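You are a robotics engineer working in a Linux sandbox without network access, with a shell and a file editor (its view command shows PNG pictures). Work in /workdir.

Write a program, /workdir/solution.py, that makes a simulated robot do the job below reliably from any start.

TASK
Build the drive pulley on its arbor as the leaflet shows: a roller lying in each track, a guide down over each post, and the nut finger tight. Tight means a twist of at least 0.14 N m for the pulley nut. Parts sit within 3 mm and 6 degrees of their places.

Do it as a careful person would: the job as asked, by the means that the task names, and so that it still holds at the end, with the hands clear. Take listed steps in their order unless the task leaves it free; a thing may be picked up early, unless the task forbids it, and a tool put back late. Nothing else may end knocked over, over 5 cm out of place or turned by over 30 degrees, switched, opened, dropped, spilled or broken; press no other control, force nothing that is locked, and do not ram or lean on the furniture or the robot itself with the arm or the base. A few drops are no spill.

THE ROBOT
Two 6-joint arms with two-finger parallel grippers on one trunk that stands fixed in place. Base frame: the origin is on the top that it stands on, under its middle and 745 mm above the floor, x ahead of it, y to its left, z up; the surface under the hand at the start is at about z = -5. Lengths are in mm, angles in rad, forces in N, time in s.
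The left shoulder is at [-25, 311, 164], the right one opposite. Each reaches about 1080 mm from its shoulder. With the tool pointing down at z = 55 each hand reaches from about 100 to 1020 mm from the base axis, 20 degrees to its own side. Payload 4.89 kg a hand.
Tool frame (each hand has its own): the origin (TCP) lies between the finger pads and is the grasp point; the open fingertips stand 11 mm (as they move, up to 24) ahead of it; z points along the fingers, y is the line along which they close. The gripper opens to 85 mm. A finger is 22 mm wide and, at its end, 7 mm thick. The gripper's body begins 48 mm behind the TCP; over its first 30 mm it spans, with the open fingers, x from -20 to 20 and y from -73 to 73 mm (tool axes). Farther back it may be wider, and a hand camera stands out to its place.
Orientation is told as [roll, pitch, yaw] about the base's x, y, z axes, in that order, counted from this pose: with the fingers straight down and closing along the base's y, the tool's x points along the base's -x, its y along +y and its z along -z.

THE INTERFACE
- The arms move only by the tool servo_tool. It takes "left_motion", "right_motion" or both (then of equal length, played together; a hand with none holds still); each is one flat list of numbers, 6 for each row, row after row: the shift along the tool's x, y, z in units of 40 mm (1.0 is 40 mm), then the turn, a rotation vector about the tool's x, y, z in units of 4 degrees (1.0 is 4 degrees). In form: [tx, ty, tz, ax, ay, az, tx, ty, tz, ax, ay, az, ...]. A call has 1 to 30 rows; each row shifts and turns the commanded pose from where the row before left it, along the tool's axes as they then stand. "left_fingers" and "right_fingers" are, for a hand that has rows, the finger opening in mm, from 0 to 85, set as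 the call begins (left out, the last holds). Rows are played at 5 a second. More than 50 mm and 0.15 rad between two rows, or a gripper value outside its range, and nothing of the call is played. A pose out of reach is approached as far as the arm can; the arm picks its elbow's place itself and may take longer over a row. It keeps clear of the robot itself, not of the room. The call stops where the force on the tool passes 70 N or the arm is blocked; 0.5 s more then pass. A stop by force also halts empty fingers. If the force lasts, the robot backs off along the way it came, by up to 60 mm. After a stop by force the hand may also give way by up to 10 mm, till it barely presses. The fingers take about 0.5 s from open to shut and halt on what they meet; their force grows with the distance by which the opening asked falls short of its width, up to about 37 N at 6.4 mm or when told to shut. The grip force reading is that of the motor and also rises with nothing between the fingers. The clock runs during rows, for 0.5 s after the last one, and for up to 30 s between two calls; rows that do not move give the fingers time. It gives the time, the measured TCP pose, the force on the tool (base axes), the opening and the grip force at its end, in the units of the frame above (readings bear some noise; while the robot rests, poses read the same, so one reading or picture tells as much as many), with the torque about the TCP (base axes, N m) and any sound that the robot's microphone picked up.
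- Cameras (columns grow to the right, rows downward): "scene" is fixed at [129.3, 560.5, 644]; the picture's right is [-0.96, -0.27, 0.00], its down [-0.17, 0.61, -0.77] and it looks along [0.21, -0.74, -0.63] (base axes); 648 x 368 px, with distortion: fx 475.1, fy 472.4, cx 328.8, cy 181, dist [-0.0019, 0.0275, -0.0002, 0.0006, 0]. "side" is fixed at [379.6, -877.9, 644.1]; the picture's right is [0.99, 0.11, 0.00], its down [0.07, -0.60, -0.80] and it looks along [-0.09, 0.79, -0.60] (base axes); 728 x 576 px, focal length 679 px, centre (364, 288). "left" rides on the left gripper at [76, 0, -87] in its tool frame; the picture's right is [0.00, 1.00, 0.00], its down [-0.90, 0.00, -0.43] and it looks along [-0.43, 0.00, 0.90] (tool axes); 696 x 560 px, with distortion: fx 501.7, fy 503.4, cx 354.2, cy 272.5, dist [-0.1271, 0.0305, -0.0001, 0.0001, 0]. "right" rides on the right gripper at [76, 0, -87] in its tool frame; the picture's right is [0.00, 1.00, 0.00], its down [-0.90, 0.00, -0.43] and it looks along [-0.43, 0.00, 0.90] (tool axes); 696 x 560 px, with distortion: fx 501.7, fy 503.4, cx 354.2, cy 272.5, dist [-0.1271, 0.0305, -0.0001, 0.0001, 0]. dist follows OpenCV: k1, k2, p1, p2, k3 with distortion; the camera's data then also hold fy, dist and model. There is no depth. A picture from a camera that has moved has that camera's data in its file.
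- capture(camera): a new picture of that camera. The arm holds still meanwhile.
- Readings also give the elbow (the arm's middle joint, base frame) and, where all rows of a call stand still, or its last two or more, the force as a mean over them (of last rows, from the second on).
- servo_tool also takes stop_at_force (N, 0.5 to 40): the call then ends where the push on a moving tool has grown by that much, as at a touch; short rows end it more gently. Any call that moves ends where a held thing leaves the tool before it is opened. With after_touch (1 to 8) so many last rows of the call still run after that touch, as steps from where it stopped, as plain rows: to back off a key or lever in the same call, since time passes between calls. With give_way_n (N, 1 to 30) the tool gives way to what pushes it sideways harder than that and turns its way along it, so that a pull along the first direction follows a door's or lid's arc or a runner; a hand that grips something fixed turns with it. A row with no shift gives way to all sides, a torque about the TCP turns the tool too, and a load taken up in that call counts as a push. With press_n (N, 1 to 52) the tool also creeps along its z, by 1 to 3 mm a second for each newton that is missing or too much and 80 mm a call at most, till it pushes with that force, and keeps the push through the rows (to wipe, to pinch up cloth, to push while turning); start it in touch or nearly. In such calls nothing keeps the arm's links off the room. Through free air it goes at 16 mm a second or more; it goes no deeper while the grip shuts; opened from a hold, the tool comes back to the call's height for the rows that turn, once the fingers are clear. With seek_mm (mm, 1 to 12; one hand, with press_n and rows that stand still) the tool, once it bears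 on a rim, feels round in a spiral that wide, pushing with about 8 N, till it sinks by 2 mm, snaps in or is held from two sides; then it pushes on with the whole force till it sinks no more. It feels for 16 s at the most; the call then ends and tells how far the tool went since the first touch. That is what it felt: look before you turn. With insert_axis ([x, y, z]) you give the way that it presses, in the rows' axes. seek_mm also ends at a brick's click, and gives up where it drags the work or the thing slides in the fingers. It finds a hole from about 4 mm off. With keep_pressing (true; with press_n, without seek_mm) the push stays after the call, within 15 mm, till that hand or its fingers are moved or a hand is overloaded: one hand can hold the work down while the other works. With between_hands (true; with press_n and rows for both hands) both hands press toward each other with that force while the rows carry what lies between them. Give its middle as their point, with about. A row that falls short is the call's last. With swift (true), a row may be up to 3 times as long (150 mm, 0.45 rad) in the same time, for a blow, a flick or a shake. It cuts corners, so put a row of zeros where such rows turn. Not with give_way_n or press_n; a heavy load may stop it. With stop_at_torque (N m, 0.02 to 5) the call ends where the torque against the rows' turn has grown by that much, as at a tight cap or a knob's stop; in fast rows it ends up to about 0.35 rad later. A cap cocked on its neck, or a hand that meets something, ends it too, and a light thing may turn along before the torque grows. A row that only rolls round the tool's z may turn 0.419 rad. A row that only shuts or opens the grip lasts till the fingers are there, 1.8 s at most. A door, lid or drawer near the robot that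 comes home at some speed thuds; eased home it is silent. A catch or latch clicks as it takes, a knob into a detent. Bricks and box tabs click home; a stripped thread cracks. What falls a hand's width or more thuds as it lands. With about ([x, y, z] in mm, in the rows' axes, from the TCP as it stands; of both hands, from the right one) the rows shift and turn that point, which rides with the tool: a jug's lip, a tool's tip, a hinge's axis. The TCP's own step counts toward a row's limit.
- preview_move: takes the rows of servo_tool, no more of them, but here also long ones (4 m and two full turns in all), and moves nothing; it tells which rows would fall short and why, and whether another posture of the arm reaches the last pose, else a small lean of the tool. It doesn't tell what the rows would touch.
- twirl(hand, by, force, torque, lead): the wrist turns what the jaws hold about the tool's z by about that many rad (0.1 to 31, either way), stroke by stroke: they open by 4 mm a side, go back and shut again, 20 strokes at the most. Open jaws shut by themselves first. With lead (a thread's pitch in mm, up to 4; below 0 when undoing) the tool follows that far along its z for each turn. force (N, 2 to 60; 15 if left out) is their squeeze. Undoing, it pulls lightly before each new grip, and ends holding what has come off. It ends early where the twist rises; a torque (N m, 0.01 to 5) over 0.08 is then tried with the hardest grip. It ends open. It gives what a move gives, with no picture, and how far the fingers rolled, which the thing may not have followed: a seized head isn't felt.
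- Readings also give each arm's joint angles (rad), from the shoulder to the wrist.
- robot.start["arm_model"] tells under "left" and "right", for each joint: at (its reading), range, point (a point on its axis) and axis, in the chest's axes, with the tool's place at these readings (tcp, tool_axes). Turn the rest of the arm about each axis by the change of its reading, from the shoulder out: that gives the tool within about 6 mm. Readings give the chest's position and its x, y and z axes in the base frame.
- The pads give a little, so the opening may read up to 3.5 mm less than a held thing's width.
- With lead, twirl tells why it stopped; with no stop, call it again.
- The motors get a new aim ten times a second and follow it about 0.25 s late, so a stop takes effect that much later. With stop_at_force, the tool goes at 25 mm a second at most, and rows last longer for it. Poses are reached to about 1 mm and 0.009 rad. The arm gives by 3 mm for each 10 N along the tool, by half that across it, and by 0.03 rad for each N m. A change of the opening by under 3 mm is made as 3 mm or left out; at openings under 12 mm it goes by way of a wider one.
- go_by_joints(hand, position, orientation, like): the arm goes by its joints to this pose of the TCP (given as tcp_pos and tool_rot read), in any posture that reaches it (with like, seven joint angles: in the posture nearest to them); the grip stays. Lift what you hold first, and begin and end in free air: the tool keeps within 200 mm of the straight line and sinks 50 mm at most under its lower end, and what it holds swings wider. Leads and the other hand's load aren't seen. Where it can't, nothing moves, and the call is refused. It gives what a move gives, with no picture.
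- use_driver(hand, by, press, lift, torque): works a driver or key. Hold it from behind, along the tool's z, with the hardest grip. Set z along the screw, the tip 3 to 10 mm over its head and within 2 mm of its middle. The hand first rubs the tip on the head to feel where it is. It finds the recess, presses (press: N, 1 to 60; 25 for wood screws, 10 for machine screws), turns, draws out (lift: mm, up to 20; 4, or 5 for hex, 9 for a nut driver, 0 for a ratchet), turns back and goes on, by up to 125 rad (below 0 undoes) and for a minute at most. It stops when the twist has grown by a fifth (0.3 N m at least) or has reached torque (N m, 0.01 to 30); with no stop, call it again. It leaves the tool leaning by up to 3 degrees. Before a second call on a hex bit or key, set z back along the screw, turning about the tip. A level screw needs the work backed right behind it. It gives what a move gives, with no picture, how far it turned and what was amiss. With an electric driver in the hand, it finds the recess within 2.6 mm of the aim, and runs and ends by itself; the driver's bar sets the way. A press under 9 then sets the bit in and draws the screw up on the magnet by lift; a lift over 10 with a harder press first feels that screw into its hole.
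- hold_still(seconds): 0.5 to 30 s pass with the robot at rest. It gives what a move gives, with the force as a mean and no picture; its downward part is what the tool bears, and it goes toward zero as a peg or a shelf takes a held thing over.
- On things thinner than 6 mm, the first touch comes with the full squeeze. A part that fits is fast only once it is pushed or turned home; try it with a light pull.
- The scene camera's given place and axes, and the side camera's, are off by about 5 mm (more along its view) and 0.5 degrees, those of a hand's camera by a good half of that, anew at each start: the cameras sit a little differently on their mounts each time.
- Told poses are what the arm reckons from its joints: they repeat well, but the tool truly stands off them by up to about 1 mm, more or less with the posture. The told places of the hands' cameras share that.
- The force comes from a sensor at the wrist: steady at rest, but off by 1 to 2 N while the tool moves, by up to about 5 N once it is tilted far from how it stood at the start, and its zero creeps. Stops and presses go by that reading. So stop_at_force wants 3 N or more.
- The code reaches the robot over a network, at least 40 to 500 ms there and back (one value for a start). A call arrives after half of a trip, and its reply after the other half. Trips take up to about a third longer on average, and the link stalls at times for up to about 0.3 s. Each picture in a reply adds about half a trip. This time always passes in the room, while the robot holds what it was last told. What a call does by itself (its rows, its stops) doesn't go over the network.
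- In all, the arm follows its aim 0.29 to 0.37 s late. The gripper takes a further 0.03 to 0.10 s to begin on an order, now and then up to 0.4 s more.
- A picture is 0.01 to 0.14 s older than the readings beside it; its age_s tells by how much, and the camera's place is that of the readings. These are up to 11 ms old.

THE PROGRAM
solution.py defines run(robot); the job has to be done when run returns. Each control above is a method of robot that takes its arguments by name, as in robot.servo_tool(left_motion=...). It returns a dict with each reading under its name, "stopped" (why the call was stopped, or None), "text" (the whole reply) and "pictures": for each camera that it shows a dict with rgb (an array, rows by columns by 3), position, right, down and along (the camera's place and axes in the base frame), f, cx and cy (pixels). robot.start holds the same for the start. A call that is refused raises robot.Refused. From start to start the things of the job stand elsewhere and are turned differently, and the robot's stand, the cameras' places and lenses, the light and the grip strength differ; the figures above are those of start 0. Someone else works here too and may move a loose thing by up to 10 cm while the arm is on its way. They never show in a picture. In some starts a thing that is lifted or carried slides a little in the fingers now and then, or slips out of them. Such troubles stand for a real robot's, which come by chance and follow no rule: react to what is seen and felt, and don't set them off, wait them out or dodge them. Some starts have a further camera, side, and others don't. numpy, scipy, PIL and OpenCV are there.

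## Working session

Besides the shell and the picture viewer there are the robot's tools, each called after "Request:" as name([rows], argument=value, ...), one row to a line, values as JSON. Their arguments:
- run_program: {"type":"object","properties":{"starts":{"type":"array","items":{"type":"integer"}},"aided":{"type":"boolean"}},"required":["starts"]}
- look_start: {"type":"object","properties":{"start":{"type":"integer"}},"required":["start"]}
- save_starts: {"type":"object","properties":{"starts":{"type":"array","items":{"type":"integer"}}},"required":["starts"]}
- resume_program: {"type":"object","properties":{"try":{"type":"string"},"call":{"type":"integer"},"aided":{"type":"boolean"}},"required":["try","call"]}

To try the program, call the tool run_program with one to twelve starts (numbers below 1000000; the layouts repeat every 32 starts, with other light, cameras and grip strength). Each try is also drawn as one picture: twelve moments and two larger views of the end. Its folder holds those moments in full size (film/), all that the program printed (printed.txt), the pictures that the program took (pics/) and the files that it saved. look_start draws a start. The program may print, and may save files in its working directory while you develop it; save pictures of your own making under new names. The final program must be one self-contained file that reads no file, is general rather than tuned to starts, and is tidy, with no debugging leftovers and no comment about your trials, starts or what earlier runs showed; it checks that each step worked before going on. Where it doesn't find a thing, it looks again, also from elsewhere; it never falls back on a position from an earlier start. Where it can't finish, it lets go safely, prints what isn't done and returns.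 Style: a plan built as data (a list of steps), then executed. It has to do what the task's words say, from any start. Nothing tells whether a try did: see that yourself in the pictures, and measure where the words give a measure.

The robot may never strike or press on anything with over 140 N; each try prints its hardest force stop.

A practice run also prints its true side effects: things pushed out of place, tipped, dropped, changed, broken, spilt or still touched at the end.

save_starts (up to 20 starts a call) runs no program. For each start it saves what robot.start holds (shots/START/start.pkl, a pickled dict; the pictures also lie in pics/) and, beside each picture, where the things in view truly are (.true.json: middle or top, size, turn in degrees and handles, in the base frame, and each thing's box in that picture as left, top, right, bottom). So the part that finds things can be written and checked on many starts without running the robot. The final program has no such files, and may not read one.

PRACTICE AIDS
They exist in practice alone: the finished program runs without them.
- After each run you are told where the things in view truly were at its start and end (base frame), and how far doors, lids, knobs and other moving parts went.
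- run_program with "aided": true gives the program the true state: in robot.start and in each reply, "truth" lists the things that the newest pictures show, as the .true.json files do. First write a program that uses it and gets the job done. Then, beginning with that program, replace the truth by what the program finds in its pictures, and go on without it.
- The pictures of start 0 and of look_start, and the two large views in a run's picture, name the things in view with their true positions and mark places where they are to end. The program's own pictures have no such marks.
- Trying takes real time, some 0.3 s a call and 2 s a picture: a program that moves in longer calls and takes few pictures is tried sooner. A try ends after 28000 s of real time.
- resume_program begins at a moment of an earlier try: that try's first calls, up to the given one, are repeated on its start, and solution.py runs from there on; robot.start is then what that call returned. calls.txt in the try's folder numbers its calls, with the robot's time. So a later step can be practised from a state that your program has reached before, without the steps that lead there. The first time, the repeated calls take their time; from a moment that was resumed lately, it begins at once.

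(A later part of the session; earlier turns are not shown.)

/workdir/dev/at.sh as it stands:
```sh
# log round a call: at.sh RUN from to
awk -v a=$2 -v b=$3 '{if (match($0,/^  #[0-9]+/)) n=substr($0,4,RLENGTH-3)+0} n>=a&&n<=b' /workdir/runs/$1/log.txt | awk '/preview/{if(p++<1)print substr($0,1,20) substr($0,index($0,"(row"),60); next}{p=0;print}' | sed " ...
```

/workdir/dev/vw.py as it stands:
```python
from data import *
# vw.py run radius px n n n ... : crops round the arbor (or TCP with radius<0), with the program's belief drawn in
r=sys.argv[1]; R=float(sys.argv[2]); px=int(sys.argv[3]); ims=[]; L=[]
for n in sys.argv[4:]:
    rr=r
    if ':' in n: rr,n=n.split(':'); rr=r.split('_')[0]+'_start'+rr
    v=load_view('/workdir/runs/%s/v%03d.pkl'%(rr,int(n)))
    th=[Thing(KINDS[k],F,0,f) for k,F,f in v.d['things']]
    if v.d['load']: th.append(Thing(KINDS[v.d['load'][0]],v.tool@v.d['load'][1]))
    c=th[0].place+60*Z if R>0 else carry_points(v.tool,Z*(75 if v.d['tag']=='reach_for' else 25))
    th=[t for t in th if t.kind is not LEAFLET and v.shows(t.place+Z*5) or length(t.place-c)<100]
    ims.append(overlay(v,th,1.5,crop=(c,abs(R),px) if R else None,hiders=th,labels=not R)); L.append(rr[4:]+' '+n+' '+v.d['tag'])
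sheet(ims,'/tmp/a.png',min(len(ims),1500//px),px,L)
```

Request:
run_program(starts=[65,9,10,12,13,16,17,18,19,21], aided=true)

```text
start 65: the program ran to its end; ended at 1365 s after 628 calls; force stops 0; side effects: none; picture: runs/026_start65/film.png
truly, at the start (base frame, mm): black spacer ring middle [356.0, -155.0, 11.0], turned -86.0 degrees; steel bush middle [438.0, -298.0, 8.0], turned -147.0 degrees; pulley half middle [238.0, 155.0, 13.0], turned 49.0 degrees; ramp plate middle [287.0, 367.0, -3.0], turned -73.0 degrees; pulley washer middle [359.0, -205.0, 10.0], turned -86.0 degrees; roller weight middle [138.0, -82.0, 1.0], turned -33.0 degrees; roller weight middle [402.0, 29.0, 1.0], turned -41.0 degrees; roller weight middle [246.0, -237.0, 9.0], turned -98.0 degrees; roller weight middle [212.0, -83.0, 1.0], turned -105.0 degrees; roller weight middle [96.0, -129.0, 1.0], turned -42.0 degrees; roller weight middle [135.0, 68.0, 1.0], turned -109.0 degrees; nylon guide middle [450.0, 136.0, 0.0], turned -179.0 degrees; nylon guide middle [430.0, -94.0, 0.0], turned 119.0 degrees; nylon guide middle [160.0, -368.0, 0.0], turned 80.0 degrees; pulley nut middle [412.0, -40.0, -3.0], turned 15.0 degrees; leaflet middle [627.0, 17.0, 124.0], turned -78.0 degrees
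truly, at the end (base frame, mm): black spacer ring middle [293.0, -23.0, 23.0], turned -175.0 degrees; steel bush middle [292.0, -24.0, 41.0], turned -98.0 degrees; pulley half middle [293.0, -23.0, 46.0], turned -41.0 degrees; ramp plate middle [287.0, 367.0, -3.0], turned -73.0 degrees; pulley washer middle [359.0, -205.0, 10.0], turned -86.0 degrees; roller weight middle [298.0, 3.0, 47.0], turned -11.0 degrees; roller weight middle [555.0, -172.0, 1.0], turned -40.0 degrees; roller weight middle [287.0, -52.0, 47.0], turned -11.0 degrees; roller weight middle [318.0, -14.0, 47.0], turned 108.0 degrees; roller weight middle [272.0, -6.0, 47.0], turned 48.0 degrees; roller weight middle [266.0, -32.0, 47.0], turned -72.0 degrees; nylon guide middle [450.0, 136.0, 0.0], turned -179.0 degrees; nylon guide middle [435.0, -92.0, 0.0], turned 117.0 degrees; nylon guide middle [160.0, -368.0, 0.0], turned 80.0 degrees; pulley nut middle [412.0, -40.0, -3.0], turned 15.0 degrees
! #157 v38 place: TEST DROP pulley half at r 54
! #285 v63 place: TEST DROP roller weight at r 17
! #471 v115 fetch: no roller weight was found within reach
! #628 v158 fetch: no roller weight was found within reach
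Could not lay a roller in track 6: no roller weight was found within reach.
Not done: lay a roller in track 6; put the ramp plate on; push a guide down over post 1; push a guide down over post 2; push a guide down over post 3; put the washer on; screw the nut on finger tight; clear the hands away and check the pulley.
wall 1666 cpu 349 views 158 calls 628

start 9: the program ran to its end; ended at 1578 s after 962 calls; force stops 0; side effects: none; picture: runs/026_start9/film.png
truly, at the start (base frame, mm): black spacer ring middle [463.0, -206.0, 17.0], turned -76.0 degrees; steel bush middle [271.0, -109.0, 15.0], turned -168.0 degrees; pulley half middle [240.0, 158.0, 19.0], turned -67.0 degrees; ramp plate middle [419.0, 173.0, 4.0], turned -56.0 degrees; pulley washer middle [476.0, -255.0, 17.0], turned -76.0 degrees; roller weight middle [604.0, -334.0, 7.0], turned 93.0 degrees; roller weight middle [456.0, 18.0, 7.0], turned 24.0 degrees; roller weight middle [209.0, -106.0, 7.0], turned 22.0 degrees; roller weight middle [490.0, -69.0, 7.0], turned -160.0 degrees; roller weight middle [173.0, -168.0, 7.0], turned 130.0 degrees; roller weight middle [312.0, -59.0, 15.0], turned 141.0 degrees; nylon guide middle [126.0, -75.0, 6.0], turned 124.0 degrees; nylon guide middle [501.0, -24.0, 6.0], turned -59.0 degrees; nylon guide middle [237.0, -328.0, 6.0], turned 76.0 degrees; pulley nut middle [377.0, 50.0, 3.0], turned -116.0 degrees; leaflet middle [667.0, -34.0, 130.0], turned -89.0 degrees
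truly, at the end (base frame, mm): black spacer ring middle [349.0, -84.0, 29.0], turned -98.0 degrees; steel bush middle [349.0, -84.0, 48.0], turned -147.0 degrees; pulley half middle [350.0, -84.0, 52.0], turned -174.0 degrees; ramp plate middle [350.0, -84.0, 71.0], turned -53.0 degrees; pulley washer middle [349.0, -84.0, 79.0], turned 9.0 degrees; roller weight middle [321.0, -87.0, 53.0], turned -84.0 degrees; roller weight middle [377.0, -81.0, 53.0], turned -84.0 degrees; roller weight middle [339.0, -110.0, 53.0], turned 157.0 degrees; roller weight middle [361.0, -59.0, 53.0], turned 156.0 degrees; roller weight middle [333.0, -61.0, 53.0], turned -144.0 degrees; roller weight middle [366.0, -106.0, 53.0], turned 36.0 degrees; nylon guide middle [345.0, -43.0, 68.0], turned 97.0 degrees; nylon guide middle [316.0, -109.0, 68.0], turned -143.0 degrees; nylon guide middle [388.0, -100.0, 68.0], turned -24.0 degrees; pulley nut middle [436.0, 118.0, 7.0], turned -36.0 degrees; leaflet middle [667.0, -34.0, 130.0], turned -89.0 degrees
! #136 v34 place: TEST DROP steel bush at r 75
! #180 v42 place: TEST DROP pulley half at r 54
! #251 v55 place: TEST DROP roller weight at r 61
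! #376 v83 place: TEST DROP roller weight at r 119
! #443 v96 place: TEST DROP ramp plate at r 24
! #515 v109 place: TEST DROP nylon guide at r 41
! #565 v116 place: the nylon guide would not go down
! #617 v124 place: the nylon guide would not go down
! #743 v151 place: TEST DROP nylon guide at r 110
! #872 v179 take: the fingers missed the pulley nut
! #884 v181 take: the fingers missed the pulley nut
! #896 v183 take: the fingers missed the pulley nut
! #908 v185 take: the fingers missed the pulley nut
! #920 v187 take: the fingers missed the pulley nut
! #935 v189 take: the fingers missed the pulley nut
! #949 v191 take: the fingers missed the pulley nut
! #962 v193 take: the fingers missed the pulley nut
Could not screw the nut on finger tight: the fingers missed the pulley nut.
Not done: screw the nut on finger tight; clear the hands away and check the pulley.
wall 1805 cpu 233 views 193 calls 962

start 10: the program ran to its end; ended at 1799 s after 772 calls; force stops 0; side effects: none; picture: runs/026_start10/film.png
truly, at the start (base frame, mm): black spacer ring middle [436.0, -272.0, 17.0], turned -93.0 degrees; steel bush middle [288.0, -457.0, 15.0], turned 9.0 degrees; pulley half middle [233.0, -7.0, 19.0], turned 137.0 degrees; ramp plate middle [491.0, 63.0, 4.0], turned 99.0 degrees; pulley washer middle [433.0, -322.0, 17.0], turned -93.0 degrees; roller weight middle [311.0, -150.0, 7.0], turned -64.0 degrees; roller weight middle [433.0, -133.0, 15.0], turned -85.0 degrees; roller weight middle [521.0, -245.0, 7.0], turned -9.0 degrees; roller weight middle [285.0, -142.0, 7.0], turned -122.0 degrees; roller weight middle [504.0, -97.0, 7.0], turned 157.0 degrees; roller weight middle [181.0, -117.0, 7.0], turned -64.0 degrees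; nylon guide middle [286.0, 146.0, 6.0], turned -32.0 degrees; nylon guide middle [483.0, -174.0, 6.0], turned 132.0 degrees; nylon guide middle [550.0, -293.0, 6.0], turned 17.0 degrees; pulley nut middle [505.0, 198.0, 3.0], turned 71.0 degrees; leaflet middle [697.0, -230.0, 130.0], turned -97.0 degrees
truly, at the end (base frame, mm): black spacer ring middle [387.0, -134.0, 29.0], turned 80.0 degrees; steel bush middle [387.0, -134.0, 48.0], turned -101.0 degrees; pulley half middle [387.0, -135.0, 52.0], turned 119.0 degrees; ramp plate middle [387.0, -135.0, 71.0], turned 119.0 degrees; pulley washer middle [387.0, -135.0, 78.0], turned -56.0 degrees; roller weight middle [360.0, -134.0, 53.0], turned -92.0 degrees; roller weight middle [402.0, -111.0, 53.0], turned 149.0 degrees; roller weight middle [373.0, -159.0, 53.0], turned 149.0 degrees; roller weight middle [374.0, -110.0, 53.0], turned -152.0 degrees; roller weight middle [401.0, -160.0, 53.0], turned -151.0 degrees; roller weight middle [415.0, -135.0, 53.0], turned 88.0 degrees; nylon guide middle [387.0, -176.0, 68.0], turned -91.0 degrees; nylon guide middle [423.0, -115.0, 68.0], turned 29.0 degrees; nylon guide middle [351.0, -113.0, 68.0], turned 149.0 degrees; pulley nut middle [387.0, -134.0, 86.0], turned 145.0 degrees; roller board middle [313.0, -321.0, 3.0], turned -93.0 degrees
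! #147 v38 set_down: stopped in row 30 (right hand): the held thing left the tool; the commanded pose is now th
! #194 v47 place: TEST DROP steel bush at r 187
! #245 v58 place: stopped in row 6 (right hand): the held thing left the tool; the commanded pose is now the
! #420 v93 place: TEST DROP roller weight at r 54
! #496 v109 place: TEST DROP roller weight at r 108
! #565 v123 place: TEST DROP ramp plate at r 167
! #658 v140 place: TEST DROP nylon guide at r 39
! #734 v155 place: TEST DROP pulley nut at r 51
The pulley is built.
wall 1812 cpu 204 views 163 calls 772

start 12: the program ran to its end; ended at 1073 s after 400 calls; force stops 0; side effects: none; picture: runs/026_start12/film.png
truly, at the start (base frame, mm): black spacer ring middle [393.0, -312.0, 12.0], turned -76.0 degrees; steel bush middle [188.0, -494.0, 9.0], turned 159.0 degrees; pulley half middle [154.0, -58.0, 14.0], turned 28.0 degrees; ramp plate middle [366.0, 25.0, -2.0], turned -97.0 degrees; pulley washer middle [405.0, -360.0, 11.0], turned -76.0 degrees; roller weight middle [410.0, -105.0, 2.0], turned -121.0 degrees; roller weight middle [124.0, -278.0, 2.0], turned 90.0 degrees; roller weight middle [462.0, -193.0, 2.0], turned 3.0 degrees; roller weight middle [73.0, -253.0, 2.0], turned 56.0 degrees; roller weight middle [472.0, -108.0, 2.0], turned -112.0 degrees; roller weight middle [280.0, -74.0, 2.0], turned 91.0 degrees; nylon guide middle [164.0, -189.0, 1.0], turned -33.0 degrees; nylon guide middle [117.0, -200.0, 1.0], turned -143.0 degrees; nylon guide middle [213.0, -203.0, 1.0], turned 121.0 degrees; pulley nut middle [480.0, 61.0, -2.0], turned 92.0 degrees; leaflet middle [649.0, -81.0, 125.0], turned -99.0 degrees
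truly, at the end (base frame, mm): black spacer ring middle [376.0, -272.0, -1.0], turned 177.0 degrees; steel bush middle [188.0, -494.0, 9.0], turned 159.0 degrees; pulley half middle [154.0, -58.0, 14.0], turned 28.0 degrees; ramp plate middle [366.0, 25.0, -2.0], turned -97.0 degrees; pulley washer middle [405.0, -360.0, 11.0], turned -76.0 degrees; roller weight middle [410.0, -105.0, 2.0], turned -121.0 degrees; roller weight middle [124.0, -278.0, 2.0], turned 90.0 degrees; roller weight middle [462.0, -193.0, 2.0], turned 3.0 degrees; roller weight middle [73.0, -253.0, 2.0], turned 56.0 degrees; roller weight middle [472.0, -108.0, 2.0], turned -112.0 degrees; roller weight middle [280.0, -74.0, 2.0], turned 91.0 degrees; nylon guide middle [164.0, -189.0, 1.0], turned -33.0 degrees; nylon guide middle [117.0, -200.0, 1.0], turned -143.0 degrees; nylon guide middle [213.0, -203.0, 1.0], turned 121.0 degrees; pulley nut middle [480.0, 61.0, -2.0], turned 92.0 degrees; ring board middle [408.0, -370.0, 1.0], turned -76.0 degrees
! #104 v27 place: TEST DROP black spacer ring at r 52
! #251 v69 fetch: no black spacer ring was found within reach
! #400 v111 fetch: no black spacer ring was found within reach
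Could not put the spacer ring on the arbor: no black spacer ring was found within reach.
Not done: put the spacer ring on the arbor; put the bush on the spacer ring; press the pulley half onto the bush; lay a roller in track 1; lay a roller in track 2; lay a roller in track 3; lay a roller in track 4; lay a roller in track 5; lay a roller in track 6; put the ramp plate on; push a guide down over post 1; push a guide down over post 2; push a guide down over post 3; put the washer on; screw the nut on finger tight; clear the hands away and check the pulley.
wall 1403 cpu 337 views 111 calls 400

start 13: the program ran to its end; ended at 1483 s after 812 calls; force stops 0; side effects: none; picture: runs/026_start13/film.png
truly, at the start (base frame, mm): black spacer ring middle [442.0, -186.0, 18.0], turned -86.0 degrees; steel bush middle [485.0, -91.0, 15.0], turned 40.0 degrees; pulley half middle [207.0, 139.0, 20.0], turned -163.0 degrees; ramp plate middle [393.0, 139.0, 4.0], turned -95.0 degrees; pulley washer middle [445.0, -236.0, 17.0], turned -86.0 degrees; roller weight middle [252.0, -253.0, 8.0], turned 25.0 degrees; roller weight middle [609.0, -306.0, 8.0], turned 88.0 degrees; roller weight middle [225.0, -80.0, 8.0], turned -161.0 degrees; roller weight middle [142.0, -224.0, 8.0], turned 11.0 degrees; roller weight middle [186.0, -141.0, 8.0], turned -20.0 degrees; roller weight middle [371.0, 12.0, 16.0], turned 149.0 degrees; nylon guide middle [217.0, 17.0, 7.0], turned 126.0 degrees; nylon guide middle [264.0, -5.0, 7.0], turned 66.0 degrees; nylon guide middle [207.0, -252.0, 7.0], turned 60.0 degrees; pulley nut middle [424.0, 279.0, 4.0], turned -5.0 degrees; leaflet middle [664.0, 69.0, 131.0], turned -91.0 degrees
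truly, at the end (base frame, mm): black spacer ring middle [360.0, -31.0, 30.0], turned 174.0 degrees; steel bush middle [360.0, -30.0, 48.0], turned -96.0 degrees; pulley half middle [360.0, -30.0, 53.0], turned -171.0 degrees; ramp plate middle [359.0, -30.0, 72.0], turned -171.0 degrees; pulley washer middle [360.0, -30.0, 79.0], turned -103.0 degrees; roller weight middle [350.0, -56.0, 54.0], turned 159.0 degrees; roller weight middle [343.0, -8.0, 54.0], turned 39.0 degrees; roller weight middle [378.0, -53.0, 54.0], turned -141.0 degrees; roller weight middle [371.0, -3.0, 54.0], turned 159.0 degrees; roller weight middle [333.0, -34.0, 54.0], turned -81.0 degrees; nylon guide middle [327.0, -56.0, 69.0], turned -142.0 degrees; nylon guide middle [354.0, 11.0, 69.0], turned 99.0 degrees; nylon guide middle [398.0, -45.0, 69.0], turned -21.0 degrees; pulley nut middle [360.0, -30.0, 87.0], turned -84.0 degrees; roller board middle [322.0, -228.0, 4.0], turned -82.0 degrees; ring board middle [446.0, -246.0, 7.0], turned -86.0 degrees
! #154 v37 place: TEST DROP steel bush at r 0
! #250 v54 place: TEST DROP roller weight at r 144
! #347 v75 place: TEST DROP roller weight at r 67
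! #395 v85 place: TEST DROP roller weight at r 23
! #491 v107 place: TEST DROP roller weight at r 51
! #578 v127 place: TEST DROP ramp plate at r 103
! #624 v136 place: TEST DROP nylon guide at r 64
! #700 v151 place: TEST DROP nylon guide at r 68
The pulley is built.
wall 1738 cpu 222 views 173 calls 812

start 16: the program ran to its end; ended at 1627 s after 801 calls; force stops 0; side effects: none; picture: runs/026_start16/film.png
truly, at the start (base frame, mm): black spacer ring middle [406.0, -265.0, 12.0], turned -95.0 degrees; steel bush middle [537.0, -353.0, 10.0], turned 50.0 degrees; pulley half middle [205.0, -11.0, 14.0], turned 170.0 degrees; ramp plate middle [468.0, 116.0, -1.0], turned 18.0 degrees; pulley washer middle [402.0, -315.0, 12.0], turned -95.0 degrees; roller weight middle [347.0, -389.0, 1.0], turned -126.0 degrees; roller weight middle [293.0, -342.0, 10.0], turned -106.0 degrees; roller weight middle [221.0, -460.0, 2.0], turned -2.0 degrees; roller weight middle [132.0, -291.0, 2.0], turned 143.0 degrees; roller weight middle [326.0, -127.0, 10.0], turned 133.0 degrees; roller weight middle [385.0, -478.0, 2.0], turned 10.0 degrees; nylon guide middle [340.0, -12.0, 1.0], turned 174.0 degrees; nylon guide middle [261.0, -146.0, 1.0], turned -138.0 degrees; nylon guide middle [186.0, -196.0, 1.0], turned 3.0 degrees; pulley nut middle [203.0, -153.0, -1.0], turned 125.0 degrees; leaflet middle [645.0, -79.0, 125.0], turned -98.0 degrees
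truly, at the end (base frame, mm): black spacer ring middle [364.0, -126.0, 24.0], turned 160.0 degrees; steel bush middle [364.0, -126.0, 43.0], turned 150.0 degrees; pulley half middle [365.0, -125.0, 47.0], turned 114.0 degrees; ramp plate middle [364.0, -126.0, 66.0], turned -3.0 degrees; pulley washer middle [402.0, -315.0, 12.0], turned -95.0 degrees; roller weight middle [376.0, -150.0, 48.0], turned 24.0 degrees; roller weight middle [338.0, -123.0, 49.0], turned -96.0 degrees; roller weight middle [354.0, -100.0, 49.0], turned -156.0 degrees; roller weight middle [348.0, -148.0, 49.0], turned 144.0 degrees; roller weight middle [381.0, -103.0, 48.0], turned 143.0 degrees; roller weight middle [393.0, -128.0, 48.0], turned 86.0 degrees; nylon guide middle [377.0, -103.0, 72.0], turned -43.0 degrees; nylon guide middle [467.0, 15.0, 1.0], turned -23.0 degrees; nylon guide middle [256.0, 6.0, 1.0], turned -45.0 degrees; pulley nut middle [203.0, -153.0, -1.0], turned 125.0 degrees; leaflet middle [645.0, -79.0, 125.0], turned -98.0 degrees
! #302 v58 place: TEST DROP roller weight at r 138
! #388 v77 set_down: the arm fell short
! #409 v81 place: TEST DROP roller weight at r 24
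! #563 v115 place: TEST DROP nylon guide at r 42
! #612 v122 place: the nylon guide would not go down
! #644 v129 place: there is no way to bring the nylon guide to its seat
! #674 v136 place: there is no way to bring the nylon guide to its seat
! #704 v143 place: there is no way to bring the nylon guide to its seat
! #734 v150 place: there is no way to bring the nylon guide to its seat
! #764 v157 place: there is no way to bring the nylon guide to its seat
! #794 v164 place: there is no way to bring the nylon guide to its seat
Could not push a guide down over post 1: there is no way to bring the nylon guide to its seat.
Not done: push a guide down over post 1; push a guide down over post 2; push a guide down over post 3; put the washer on; screw the nut on finger tight; clear the hands away and check the pulley.
wall 1717 cpu 258 views 165 calls 801

start 17: the program ran to its end; ended at 1081 s after 448 calls; force stops 0; side effects: none; picture: runs/026_start17/film.png
truly, at the start (base frame, mm): black spacer ring middle [401.0, -125.0, 16.0], turned -79.0 degrees; steel bush middle [140.0, -131.0, 14.0], turned -46.0 degrees; pulley half middle [186.0, 148.0, 18.0], turned -84.0 degrees; ramp plate middle [365.0, 188.0, 3.0], turned -39.0 degrees; pulley washer middle [410.0, -174.0, 16.0], turned -79.0 degrees; roller weight middle [316.0, -149.0, 14.0], turned -169.0 degrees; roller weight middle [128.0, 21.0, 6.0], turned -88.0 degrees; roller weight middle [460.0, -18.0, 6.0], turned -103.0 degrees; roller weight middle [141.0, -176.0, 6.0], turned 72.0 degrees; roller weight middle [159.0, -318.0, 6.0], turned 141.0 degrees; roller weight middle [250.0, -55.0, 5.0], turned -112.0 degrees; nylon guide middle [367.0, 306.0, 5.0], turned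 27.0 degrees; nylon guide middle [244.0, 18.0, 5.0], turned -49.0 degrees; nylon guide middle [486.0, -139.0, 5.0], turned -113.0 degrees; pulley nut middle [115.0, 256.0, 3.0], turned -116.0 degrees; leaflet middle [640.0, 58.0, 129.0], turned -78.0 degrees
truly, at the end (base frame, mm): black spacer ring middle [367.0, -64.0, 3.0], turned -131.0 degrees; steel bush middle [140.0, -131.0, 14.0], turned -46.0 degrees; pulley half middle [186.0, 148.0, 18.0], turned -84.0 degrees; ramp plate middle [365.0, 188.0, 3.0], turned -39.0 degrees; pulley washer middle [410.0, -174.0, 16.0], turned -79.0 degrees; roller weight middle [316.0, -149.0, 14.0], turned -169.0 degrees; roller weight middle [128.0, 21.0, 6.0], turned -88.0 degrees; roller weight middle [460.0, -18.0, 6.0], turned -103.0 degrees; roller weight middle [141.0, -176.0, 6.0], turned 72.0 degrees; roller weight middle [159.0, -318.0, 6.0], turned 141.0 degrees; roller weight middle [312.0, 278.0, 6.0], turned -107.0 degrees; nylon guide middle [367.0, 306.0, 5.0], turned 27.0 degrees; nylon guide middle [248.0, 239.0, 5.0], turned -113.0 degrees; nylon guide middle [486.0, -139.0, 5.0], turned -113.0 degrees; pulley nut middle [115.0, 256.0, 3.0], turned -116.0 degrees
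! #142 v33 place: TEST DROP black spacer ring at r 49
! #290 v75 fetch: no black spacer ring was found within reach
! #448 v118 fetch: no black spacer ring was found within reach
Could not put the spacer ring on the arbor: no black spacer ring was found within reach.
Not done: put the spacer ring on the arbor; put the bush on the spacer ring; press the pulley half onto the bush; lay a roller in track 1; lay a roller in track 2; lay a roller in track 3; lay a roller in track 4; lay a roller in track 5; lay a roller in track 6; put the ramp plate on; push a guide down over post 1; push a guide down over post 2; push a guide down over post 3; put the washer on; screw the nut on finger tight; clear the hands away and check the pulley.
wall 1492 cpu 376 views 118 calls 448

start 18: the program ran to its end; ended at 1049 s after 486 calls; force stops 0; side effects: none; picture: runs/026_start18/film.png
truly, at the start (base frame, mm): black spacer ring middle [415.0, -251.0, 11.0], turned -92.0 degrees; steel bush middle [262.0, -75.0, 9.0], turned -14.0 degrees; pulley half middle [138.0, 4.0, 13.0], turned 179.0 degrees; ramp plate middle [425.0, 182.0, -2.0], turned -59.0 degrees; pulley washer middle [413.0, -301.0, 11.0], turned -92.0 degrees; roller weight middle [255.0, -139.0, 2.0], turned -177.0 degrees; roller weight middle [331.0, -71.0, 10.0], turned 179.0 degrees; roller weight middle [422.0, -90.0, 10.0], turned -159.0 degrees; roller weight middle [199.0, -215.0, 2.0], turned -146.0 degrees; roller weight middle [491.0, -206.0, 2.0], turned -125.0 degrees; roller weight middle [264.0, -468.0, 2.0], turned -40.0 degrees; nylon guide middle [199.0, -168.0, 0.0], turned 108.0 degrees; nylon guide middle [251.0, 89.0, 0.0], turned 140.0 degrees; nylon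 guide middle [427.0, -169.0, 0.0], turned -151.0 degrees; pulley nut middle [297.0, -12.0, -2.0], turned -44.0 degrees; leaflet middle [691.0, -167.0, 124.0], turned -92.0 degrees
truly, at the end (base frame, mm): black spacer ring middle [401.0, -148.0, 5.0], turned 17.0 degrees; steel bush middle [262.0, -75.0, 9.0], turned -14.0 degrees; pulley half middle [138.0, 4.0, 13.0], turned 179.0 degrees; ramp plate middle [425.0, 182.0, -2.0], turned -59.0 degrees; pulley washer middle [413.0, -301.0, 11.0], turned -92.0 degrees; roller weight middle [255.0, -139.0, 2.0], turned -177.0 degrees; roller weight middle [344.0, 56.0, 2.0], turned 135.0 degrees; roller weight middle [287.0, 177.0, 2.0], turned -45.0 degrees; roller weight middle [199.0, -215.0, 2.0], turned -146.0 degrees; roller weight middle [491.0, -206.0, 2.0], turned -125.0 degrees; roller weight middle [264.0, -468.0, 2.0], turned -40.0 degrees; nylon guide middle [199.0, -168.0, 0.0], turned 108.0 degrees; nylon guide middle [251.0, 89.0, 0.0], turned 140.0 degrees; nylon guide middle [494.0, 22.0, 0.0], turned 135.0 degrees; pulley nut middle [297.0, -12.0, -2.0], turned -44.0 degrees
! #157 v36 place: TEST DROP black spacer ring at r 37
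! #315 v80 fetch: no black spacer ring was found within reach
! #486 v124 fetch: no black spacer ring was found within reach
Could not put the spacer ring on the arbor: no black spacer ring was found within reach.
Not done: put the spacer ring on the arbor; put the bush on the spacer ring; press the pulley half onto the bush; lay a roller in track 1; lay a roller in track 2; lay a roller in track 3; lay a roller in track 4; lay a roller in track 5; lay a roller in track 6; put the ramp plate on; push a guide down over post 1; push a guide down over post 2; push a guide down over post 3; put the washer on; screw the nut on finger tight; clear the hands away and check the pulley.
wall 1453 cpu 367 views 124 calls 486

start 19: the program ran to its end; ended at 955 s after 396 calls; force stops 0; side effects: none; picture: runs/026_start19/film.png
truly, at the start (base frame, mm): black spacer ring middle [411.0, -159.0, 13.0], turned -106.0 degrees; steel bush middle [268.0, -163.0, 18.0], turned 5.0 degrees; pulley half middle [207.0, 239.0, 15.0], turned -83.0 degrees; ramp plate middle [415.0, 31.0, -1.0], turned -35.0 degrees; pulley washer middle [397.0, -207.0, 12.0], turned -106.0 degrees; roller weight middle [408.0, -397.0, 3.0], turned -48.0 degrees; roller weight middle [33.0, -174.0, 3.0], turned -171.0 degrees; roller weight middle [343.0, -404.0, 3.0], turned 150.0 degrees; roller weight middle [156.0, -301.0, 11.0], turned -103.0 degrees; roller weight middle [116.0, -9.0, 3.0], turned 5.0 degrees; roller weight middle [190.0, -29.0, 3.0], turned 69.0 degrees; nylon guide middle [99.0, 102.0, 2.0], turned -142.0 degrees; nylon guide middle [320.0, 82.0, 2.0], turned -41.0 degrees; nylon guide middle [191.0, -357.0, 2.0], turned 125.0 degrees; pulley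 nut middle [69.0, 49.0, -1.0], turned -77.0 degrees; leaflet middle [592.0, -125.0, 126.0], turned -101.0 degrees
truly, at the end (base frame, mm): black spacer ring middle [375.0, -115.0, -1.0], turned -97.0 degrees; steel bush middle [268.0, -163.0, 18.0], turned 5.0 degrees; pulley half middle [207.0, 239.0, 15.0], turned -83.0 degrees; ramp plate middle [415.0, 31.0, -1.0], turned -35.0 degrees; pulley washer middle [397.0, -207.0, 12.0], turned -106.0 degrees; roller weight middle [408.0, -397.0, 3.0], turned -48.0 degrees; roller weight middle [33.0, -174.0, 3.0], turned -171.0 degrees; roller weight middle [343.0, -404.0, 3.0], turned 150.0 degrees; roller weight middle [156.0, -301.0, 11.0], turned -103.0 degrees; roller weight middle [116.0, -9.0, 3.0], turned 5.0 degrees; roller weight middle [190.0, -29.0, 3.0], turned 69.0 degrees; nylon guide middle [99.0, 102.0, 2.0], turned -142.0 degrees; nylon guide middle [320.0, 82.0, 2.0], turned -41.0 degrees; nylon guide middle [191.0, -357.0, 2.0], turned 125.0 degrees; pulley nut middle [69.0, 49.0, -1.0], turned -77.0 degrees
! #97 v27 place: TEST DROP black spacer ring at r 24
! #242 v70 fetch: no black spacer ring was found within reach
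! #396 v113 fetch: no black spacer ring was found within reach
Could not put the spacer ring on the arbor: no black spacer ring was found within reach.
Not done: put the spacer ring on the arbor; put the bush on the spacer ring; press the pulley half onto the bush; lay a roller in track 1; lay a roller in track 2; lay a roller in track 3; lay a roller in track 4; lay a roller in track 5; lay a roller in track 6; put the ramp plate on; push a guide down over post 1; push a guide down over post 2; push a guide down over post 3; put the washer on; screw the nut on finger tight; clear the hands away and check the pulley.
wall 1285 cpu 304 views 113 calls 396

start 21: the program ran to its end; ended at 1495 s after 732 calls; force stops 0; side effects: none; picture: runs/026_start21/film.png
truly, at the start (base frame, mm): black spacer ring middle [485.0, -209.0, 14.0], turned -44.0 degrees; steel bush middle [364.0, -65.0, 12.0], turned 99.0 degrees; pulley half middle [159.0, -37.0, 16.0], turned -142.0 degrees; ramp plate middle [278.0, 37.0, 1.0], turned 21.0 degrees; pulley washer middle [521.0, -244.0, 14.0], turned -44.0 degrees; roller weight middle [439.0, -444.0, 4.0], turned 126.0 degrees; roller weight middle [239.0, -35.0, 4.0], turned -129.0 degrees; roller weight middle [260.0, -203.0, 4.0], turned 68.0 degrees; roller weight middle [445.0, -56.0, 4.0], turned -135.0 degrees; roller weight middle [220.0, -128.0, 4.0], turned 65.0 degrees; roller weight middle [435.0, -224.0, 4.0], turned 38.0 degrees; nylon guide middle [224.0, 150.0, 3.0], turned 90.0 degrees; nylon guide middle [212.0, -354.0, 3.0], turned -38.0 degrees; nylon guide middle [507.0, -53.0, 3.0], turned 132.0 degrees; pulley nut middle [428.0, 50.0, 0.0], turned 68.0 degrees; leaflet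 middle [558.0, 102.0, 127.0], turned -53.0 degrees
truly, at the end (base frame, mm): black spacer ring middle [328.0, -127.0, 26.0], turned -43.0 degrees; steel bush middle [328.0, -127.0, 45.0], turned 95.0 degrees; pulley half middle [329.0, -127.0, 49.0], turned 175.0 degrees; ramp plate middle [329.0, -127.0, 68.0], turned 55.0 degrees; pulley washer middle [328.0, -127.0, 75.0], turned -21.0 degrees; roller weight middle [313.0, -149.0, 50.0], turned -36.0 degrees; roller weight middle [340.0, -152.0, 50.0], turned 24.0 degrees; roller weight middle [345.0, -104.0, 50.0], turned 145.0 degrees; roller weight middle [301.0, -124.0, 50.0], turned -95.0 degrees; roller weight middle [357.0, -129.0, 50.0], turned 85.0 degrees; roller weight middle [317.0, -101.0, 50.0], turned -155.0 degrees; nylon guide middle [363.0, -150.0, 65.0], turned -35.0 degrees; nylon guide middle [290.0, -144.0, 65.0], turned -155.0 degrees; nylon guide middle [332.0, -85.0, 65.0], turned 85.0 degrees; pulley nut middle [328.0, -127.0, 83.0], turned 37.0 degrees; roller board middle [399.0, -315.0, 0.0], turned -51.0 degrees
! #88 v24 place: TEST DROP black spacer ring at r 22
! #157 v37 place: TEST DROP pulley half at r 6
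! #209 v46 place: TEST DROP roller weight at r 59
! #356 v79 place: TEST DROP roller weight at r 39
! #426 v96 place: TEST DROP roller weight at r 12
! #566 v123 place: TEST DROP nylon guide at r 40
! #691 v149 place: TEST DROP pulley nut at r 26
The pulley is built.
wall 1651 cpu 197 views 158 calls 732
```

```bash
cd /workdir/dev; sh at.sh 026_start12 105 125 120 | grep -v '#'| head -14;  sh at.sh 026_start65 286 330 120 | grep -v '#\|stack'| head -24; sh at.sh 026_start9 862 873 150; python vk.py 026_start12 spacer 60 300 28 30 17:34 17:36 18:37 18:39 19:28 19:30 21:25 21:27
```

```text
  view 28 right mount
 > measure_stack arbor [ 0.39 -0.37  0.  ] 0.1
 > sits black spacer ring False m 0.36 c 0.00 off [-0.16 -0.15  0.  ]
  view 29 right fetch
 > study roller[ 473 -106    1]0.85 roller[ 463 -192    1]0.82 spacer[ 376 -272   -7]0.54
  view 30 right fetch
 > study roller[ 410 -103    1]0.83 roller[279 -72   1]0.82 guide[ 212 -203    0]0.68
  view 31 right fetch
 > study washer[ 405 -362    8]0.96 roller[ 462 -192    1]0.88 spacer[ 374 -271   -7]0.57
  view 32 right reach_for
 > locate black spacer ring [ 376.37 -271.35   -0.28] up [ 0.05 -0.25  0.97] 0.85
 > reach_for black spacer ring [ 376.4  -271.26   -0.36] moved [ 2.3  -0.6   7.11] [-14.3  -2.5  -2.3] foot 2.4 m 0.85 N
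  view 33 right fetch
 > study washer[ 407 -361    8]0.94 roller[ 464 -191    0]0.83 bush[ 373 -276    2]0.36
  view 64 right mount
 > sits roller weight False m 0.07 c -0.07 off [-1.64  0.92  0.  ]
  view 65 right fetch
 > study nut[412 -40  -3]0.78
  view 66 right fetch
 > study
  view 67 right fetch
 > study roller[ 245 -237    8]0.86 washer[ 360 -205    7]0.62
  view 68 right reach_for
 > locate roller weight [ 245.48 -237.21    8.96] up [-1.   -0.02  0.02] 0.85
  view 69 right reach_for
 > locate roller weight [ 245.52 -237.13    8.48] up [-0.98 -0.2   0.02] 0.87
  view 70 right reach_for
 > locate roller weight [ 245.49 -237.18    8.38] up [-0.98  0.2   0.01] 0.83
 > reach_for roller weight [ 245.45 -237.3     8.4 ] moved [ 0.05 -0.07  0.15] [ 1.7 11.3  0.3] foot 7.4 m 0.83 ('right'
 > take
 > fetch
  view 71 right measure_hold
 > measure_hold [-0.29 -0.    0.  ] [0.  0.  0.1]
 > sink True off goal [-0.11  0.11  5.39]
 > place
  view 72 right mount
 > sits roller weight True m 0.88 c 0.92 off [-0.02  0.42  0.  ]
 > mount roller weight ==============================
  #862 left 8 {'left': 85.0} [454.4, 83.7, 144.9] F [0.5, 0.2, -1.1] o 85.3  
  view 178 left fetch
 > study nut[428 100   6]0.50
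  #865 left 9 {'left': 35.0} [450.9, 49.0, 60.1] F [0.4, 1.6, -1.3] o 35.1  
  view 179 left reach_for
 > locate pulley nut [426.38  98.67   6.66] up [-1.    0.01 -0.01] 0.79
 > reach_for pulley nut [426.34  98.7    6.64] moved [-1.94 -0.86  0.43] [0.6 0.3 0.3] foot 0.7 m 0.79 ('left', (17.6), 35, array([0., 0., 1.]))
  #868 left 3 {'left': 35.0} [443.5, 61.3, 46.6] F [0.4, 0.6, -1.3] o 35.1  
  #869 left 10 {'saf': 5.0} [434.8, 80.3, 25.4] F [0.8, 0.7, -1.4] o 35.1  
  #870 left 3 {'left': 14.0} [434.8, 80.3, 25.3] F [0.3, 0.7, -1.5] o 14.3  
  #871 left 3 {'left': 35.0} [434.8, 80.3, 25.3] F [0.2, 0.8, -1.5] o 35.1  
  #872 left 6  [449.4, 48.4, 60.6] F [0.4, 1.6, -1.9] o 35.1  
! #872 v179 take: the fingers missed the pulley nut
```

View /tmp/a.png

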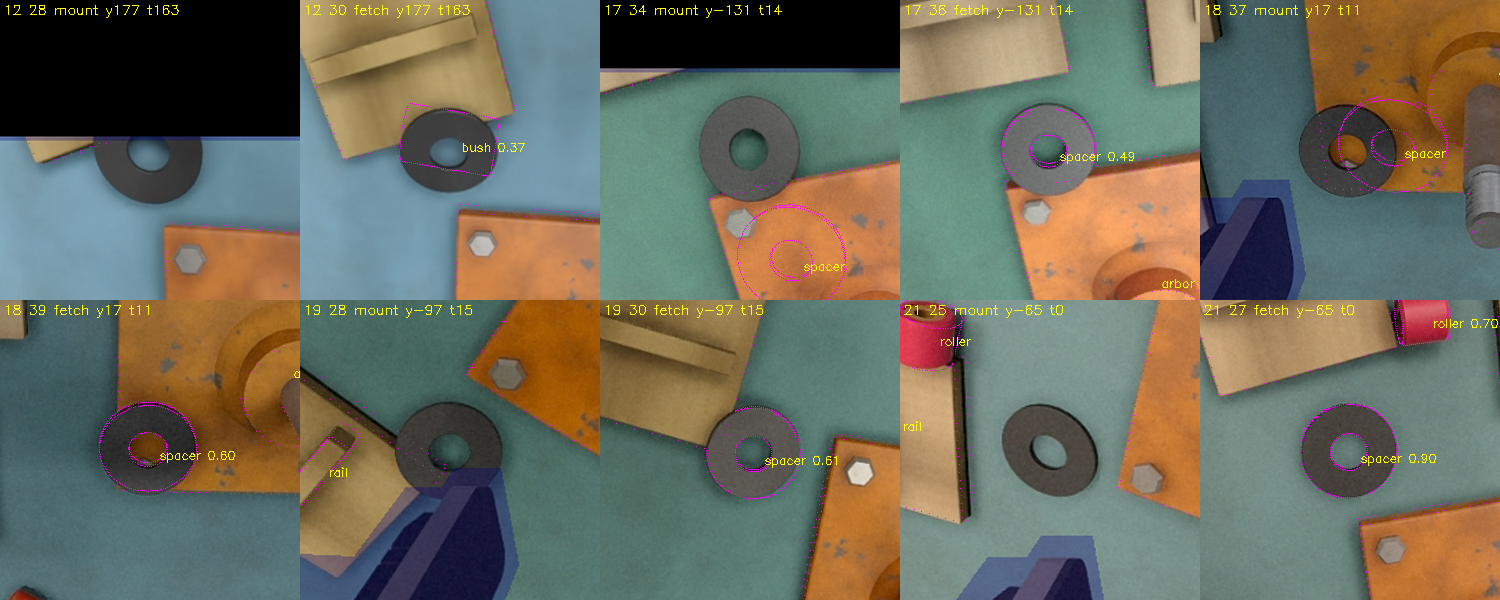

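```bash
cd /workdir/dev; sh at.sh 026_start16 564 645 130 | grep -v '#\|stack\|sink\|> take\|> fetch'| head -34; sh at.sh 026_start9 516 700 130 | grep 'locate\|study.*guide\|^!' | head -24; grep -B1 'roller\[ 55' ../runs/026_start65/log.txt | head -4 | cut -c1-120; python vw.py 026_start16 75 300 116 117 122 123 129 9:110 9:111 9:116 9:118 9:124
```

```text
  view 116 left mount
 > sits nylon guide False m -0.02 c 0.18 off [-0.99 -0.06  0.  ]
  view 117 left fetch
 > study guide[ 260 -146    1]0.66
  view 118 left fetch
 > study
  view 119 left fetch
 > study guide[ 260 -147    1]0.84 guide[ 185 -196    1]0.78 nut[ 203 -153   -2]0.63
  view 120 left reach_for
 > locate nylon guide [ 260.6  -146.62    0.48] up [-0.04  0.01  1.  ] 0.77
  view 121 left reach_for
 > locate nylon guide [ 260.61 -146.6     0.67] up [-0.04  0.01  1.  ] 0.82
 > reach_for nylon guide [ 260.35 -146.79    0.81] moved [ 0.06  0.37 -0.49] [ 0.5 -0.5 -0.2] foot 0.4 m 0.82 ('left', (0.1), 34, 
  view 122 left measure_hold
 > measure_hold [-0.37 -0.11 -0.  ] [0.  0.  0.2]
  view 123 left measure_hold
 > measure_hold [-0.25  0.03  0.  ] [-0.  -0.  -0.5]
 > set_down
  view 124 left mount
 > sits nylon guide False m 0.23 c -0.03 off [ 1.13 -0.38  0.  ]
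  view 125 left fetch
 > study guide[469  15   1]0.72 nut[ 202 -153   -2]0.65 guide[ 377 -103   72]0.52
  view 126 left fetch
 > study nut[ 201 -153   -2]0.81 guide[468  15   1]0.73 guide[ 377 -103   72]0.39
  view 127 left fetch
 > study guide[ 185 -196    1]0.83 nut[ 203 -153   -1]0.71 bush[ 142 -335    3]0.38
  view 128 left reach_for
 > locate nylon guide [ 185.64 -196.05    1.11] up [ 0.03 -0.    1.  ] 0.83
  view 129 left reach_for
 > locate nylon guide [ 185.62 -196.07    0.88] up [0.03 0.   1.  ] 0.87
 > reach_for nylon guide [ 185.39 -196.06    1.04] moved [ 0.18  0.1  -0.2 ] [ 0.1 -1.1  0.3] foot 0.6 m 0.87 ('left', (0.5), 34, 
 > study nut[427  99   6]0.83 guide[360 -61  62]0.34
 > study guide[126 -75   5]0.87
 > locate nylon guide [125.85 -75.06   5.04] up [ 0.02 -0.02  1.  ] 0.86
 > locate nylon guide [125.89 -75.68   5.64] up [-0.01 -0.01  1.  ] 0.85
! #565 v116 place: the nylon guide would not go down
 > study nut[426  99   6]0.86 guide[362 -60  62]0.39
 > study nut[426  99   6]0.85 guide[320  94   5]0.75
 > study nut[426  99   6]0.88 guide[321  93   5]0.76
 > locate nylon guide [320.66  93.25   5.06] up [-0.01 -0.    1.  ] 0.75
 > locate nylon guide [320.5   92.9    4.97] up [-0.05 -0.    1.  ] 0.81
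! #617 v124 place: the nylon guide would not go down
 > study guide[321  94   5]0.55 guide[364 -61  62]0.39
 > study guide[322  93   6]0.69
 > study nut[426  99   6]0.88 guide[321  93   5]0.76
 > locate nylon guide [321.47  93.07   5.29] up [-0.  0.  1.] 0.76
 > locate nylon guide [321.45  93.02   5.36] up [-0.01  0.    1.  ] 0.78
 > study guide[366 -66  62]0.42
 > study guide[360 -65  62]0.40
 > locate nylon guide [362.92 -66.93  74.94] up [ 1.    0.   -0.02] 0.84
 > locate nylon guide [362.97 -66.82  74.82] up [ 1.   -0.01 -0.02] 0.73
 > study nut[426  99   6]0.89 guide[320  94   5]0.80
 > locate nylon guide [319.92  94.03   4.39] up [ 1.    0.01 -0.01] 0.77
  view 77 right fetch eye [291. -23. 465.]
 > study cpu 3.5 guide[434 -92   0]0.81 guide[450 135   0]0.62 roller[ 554 -173    1]0.63
--
  view 78 right fetch eye [ 552. -172.  255.]
```

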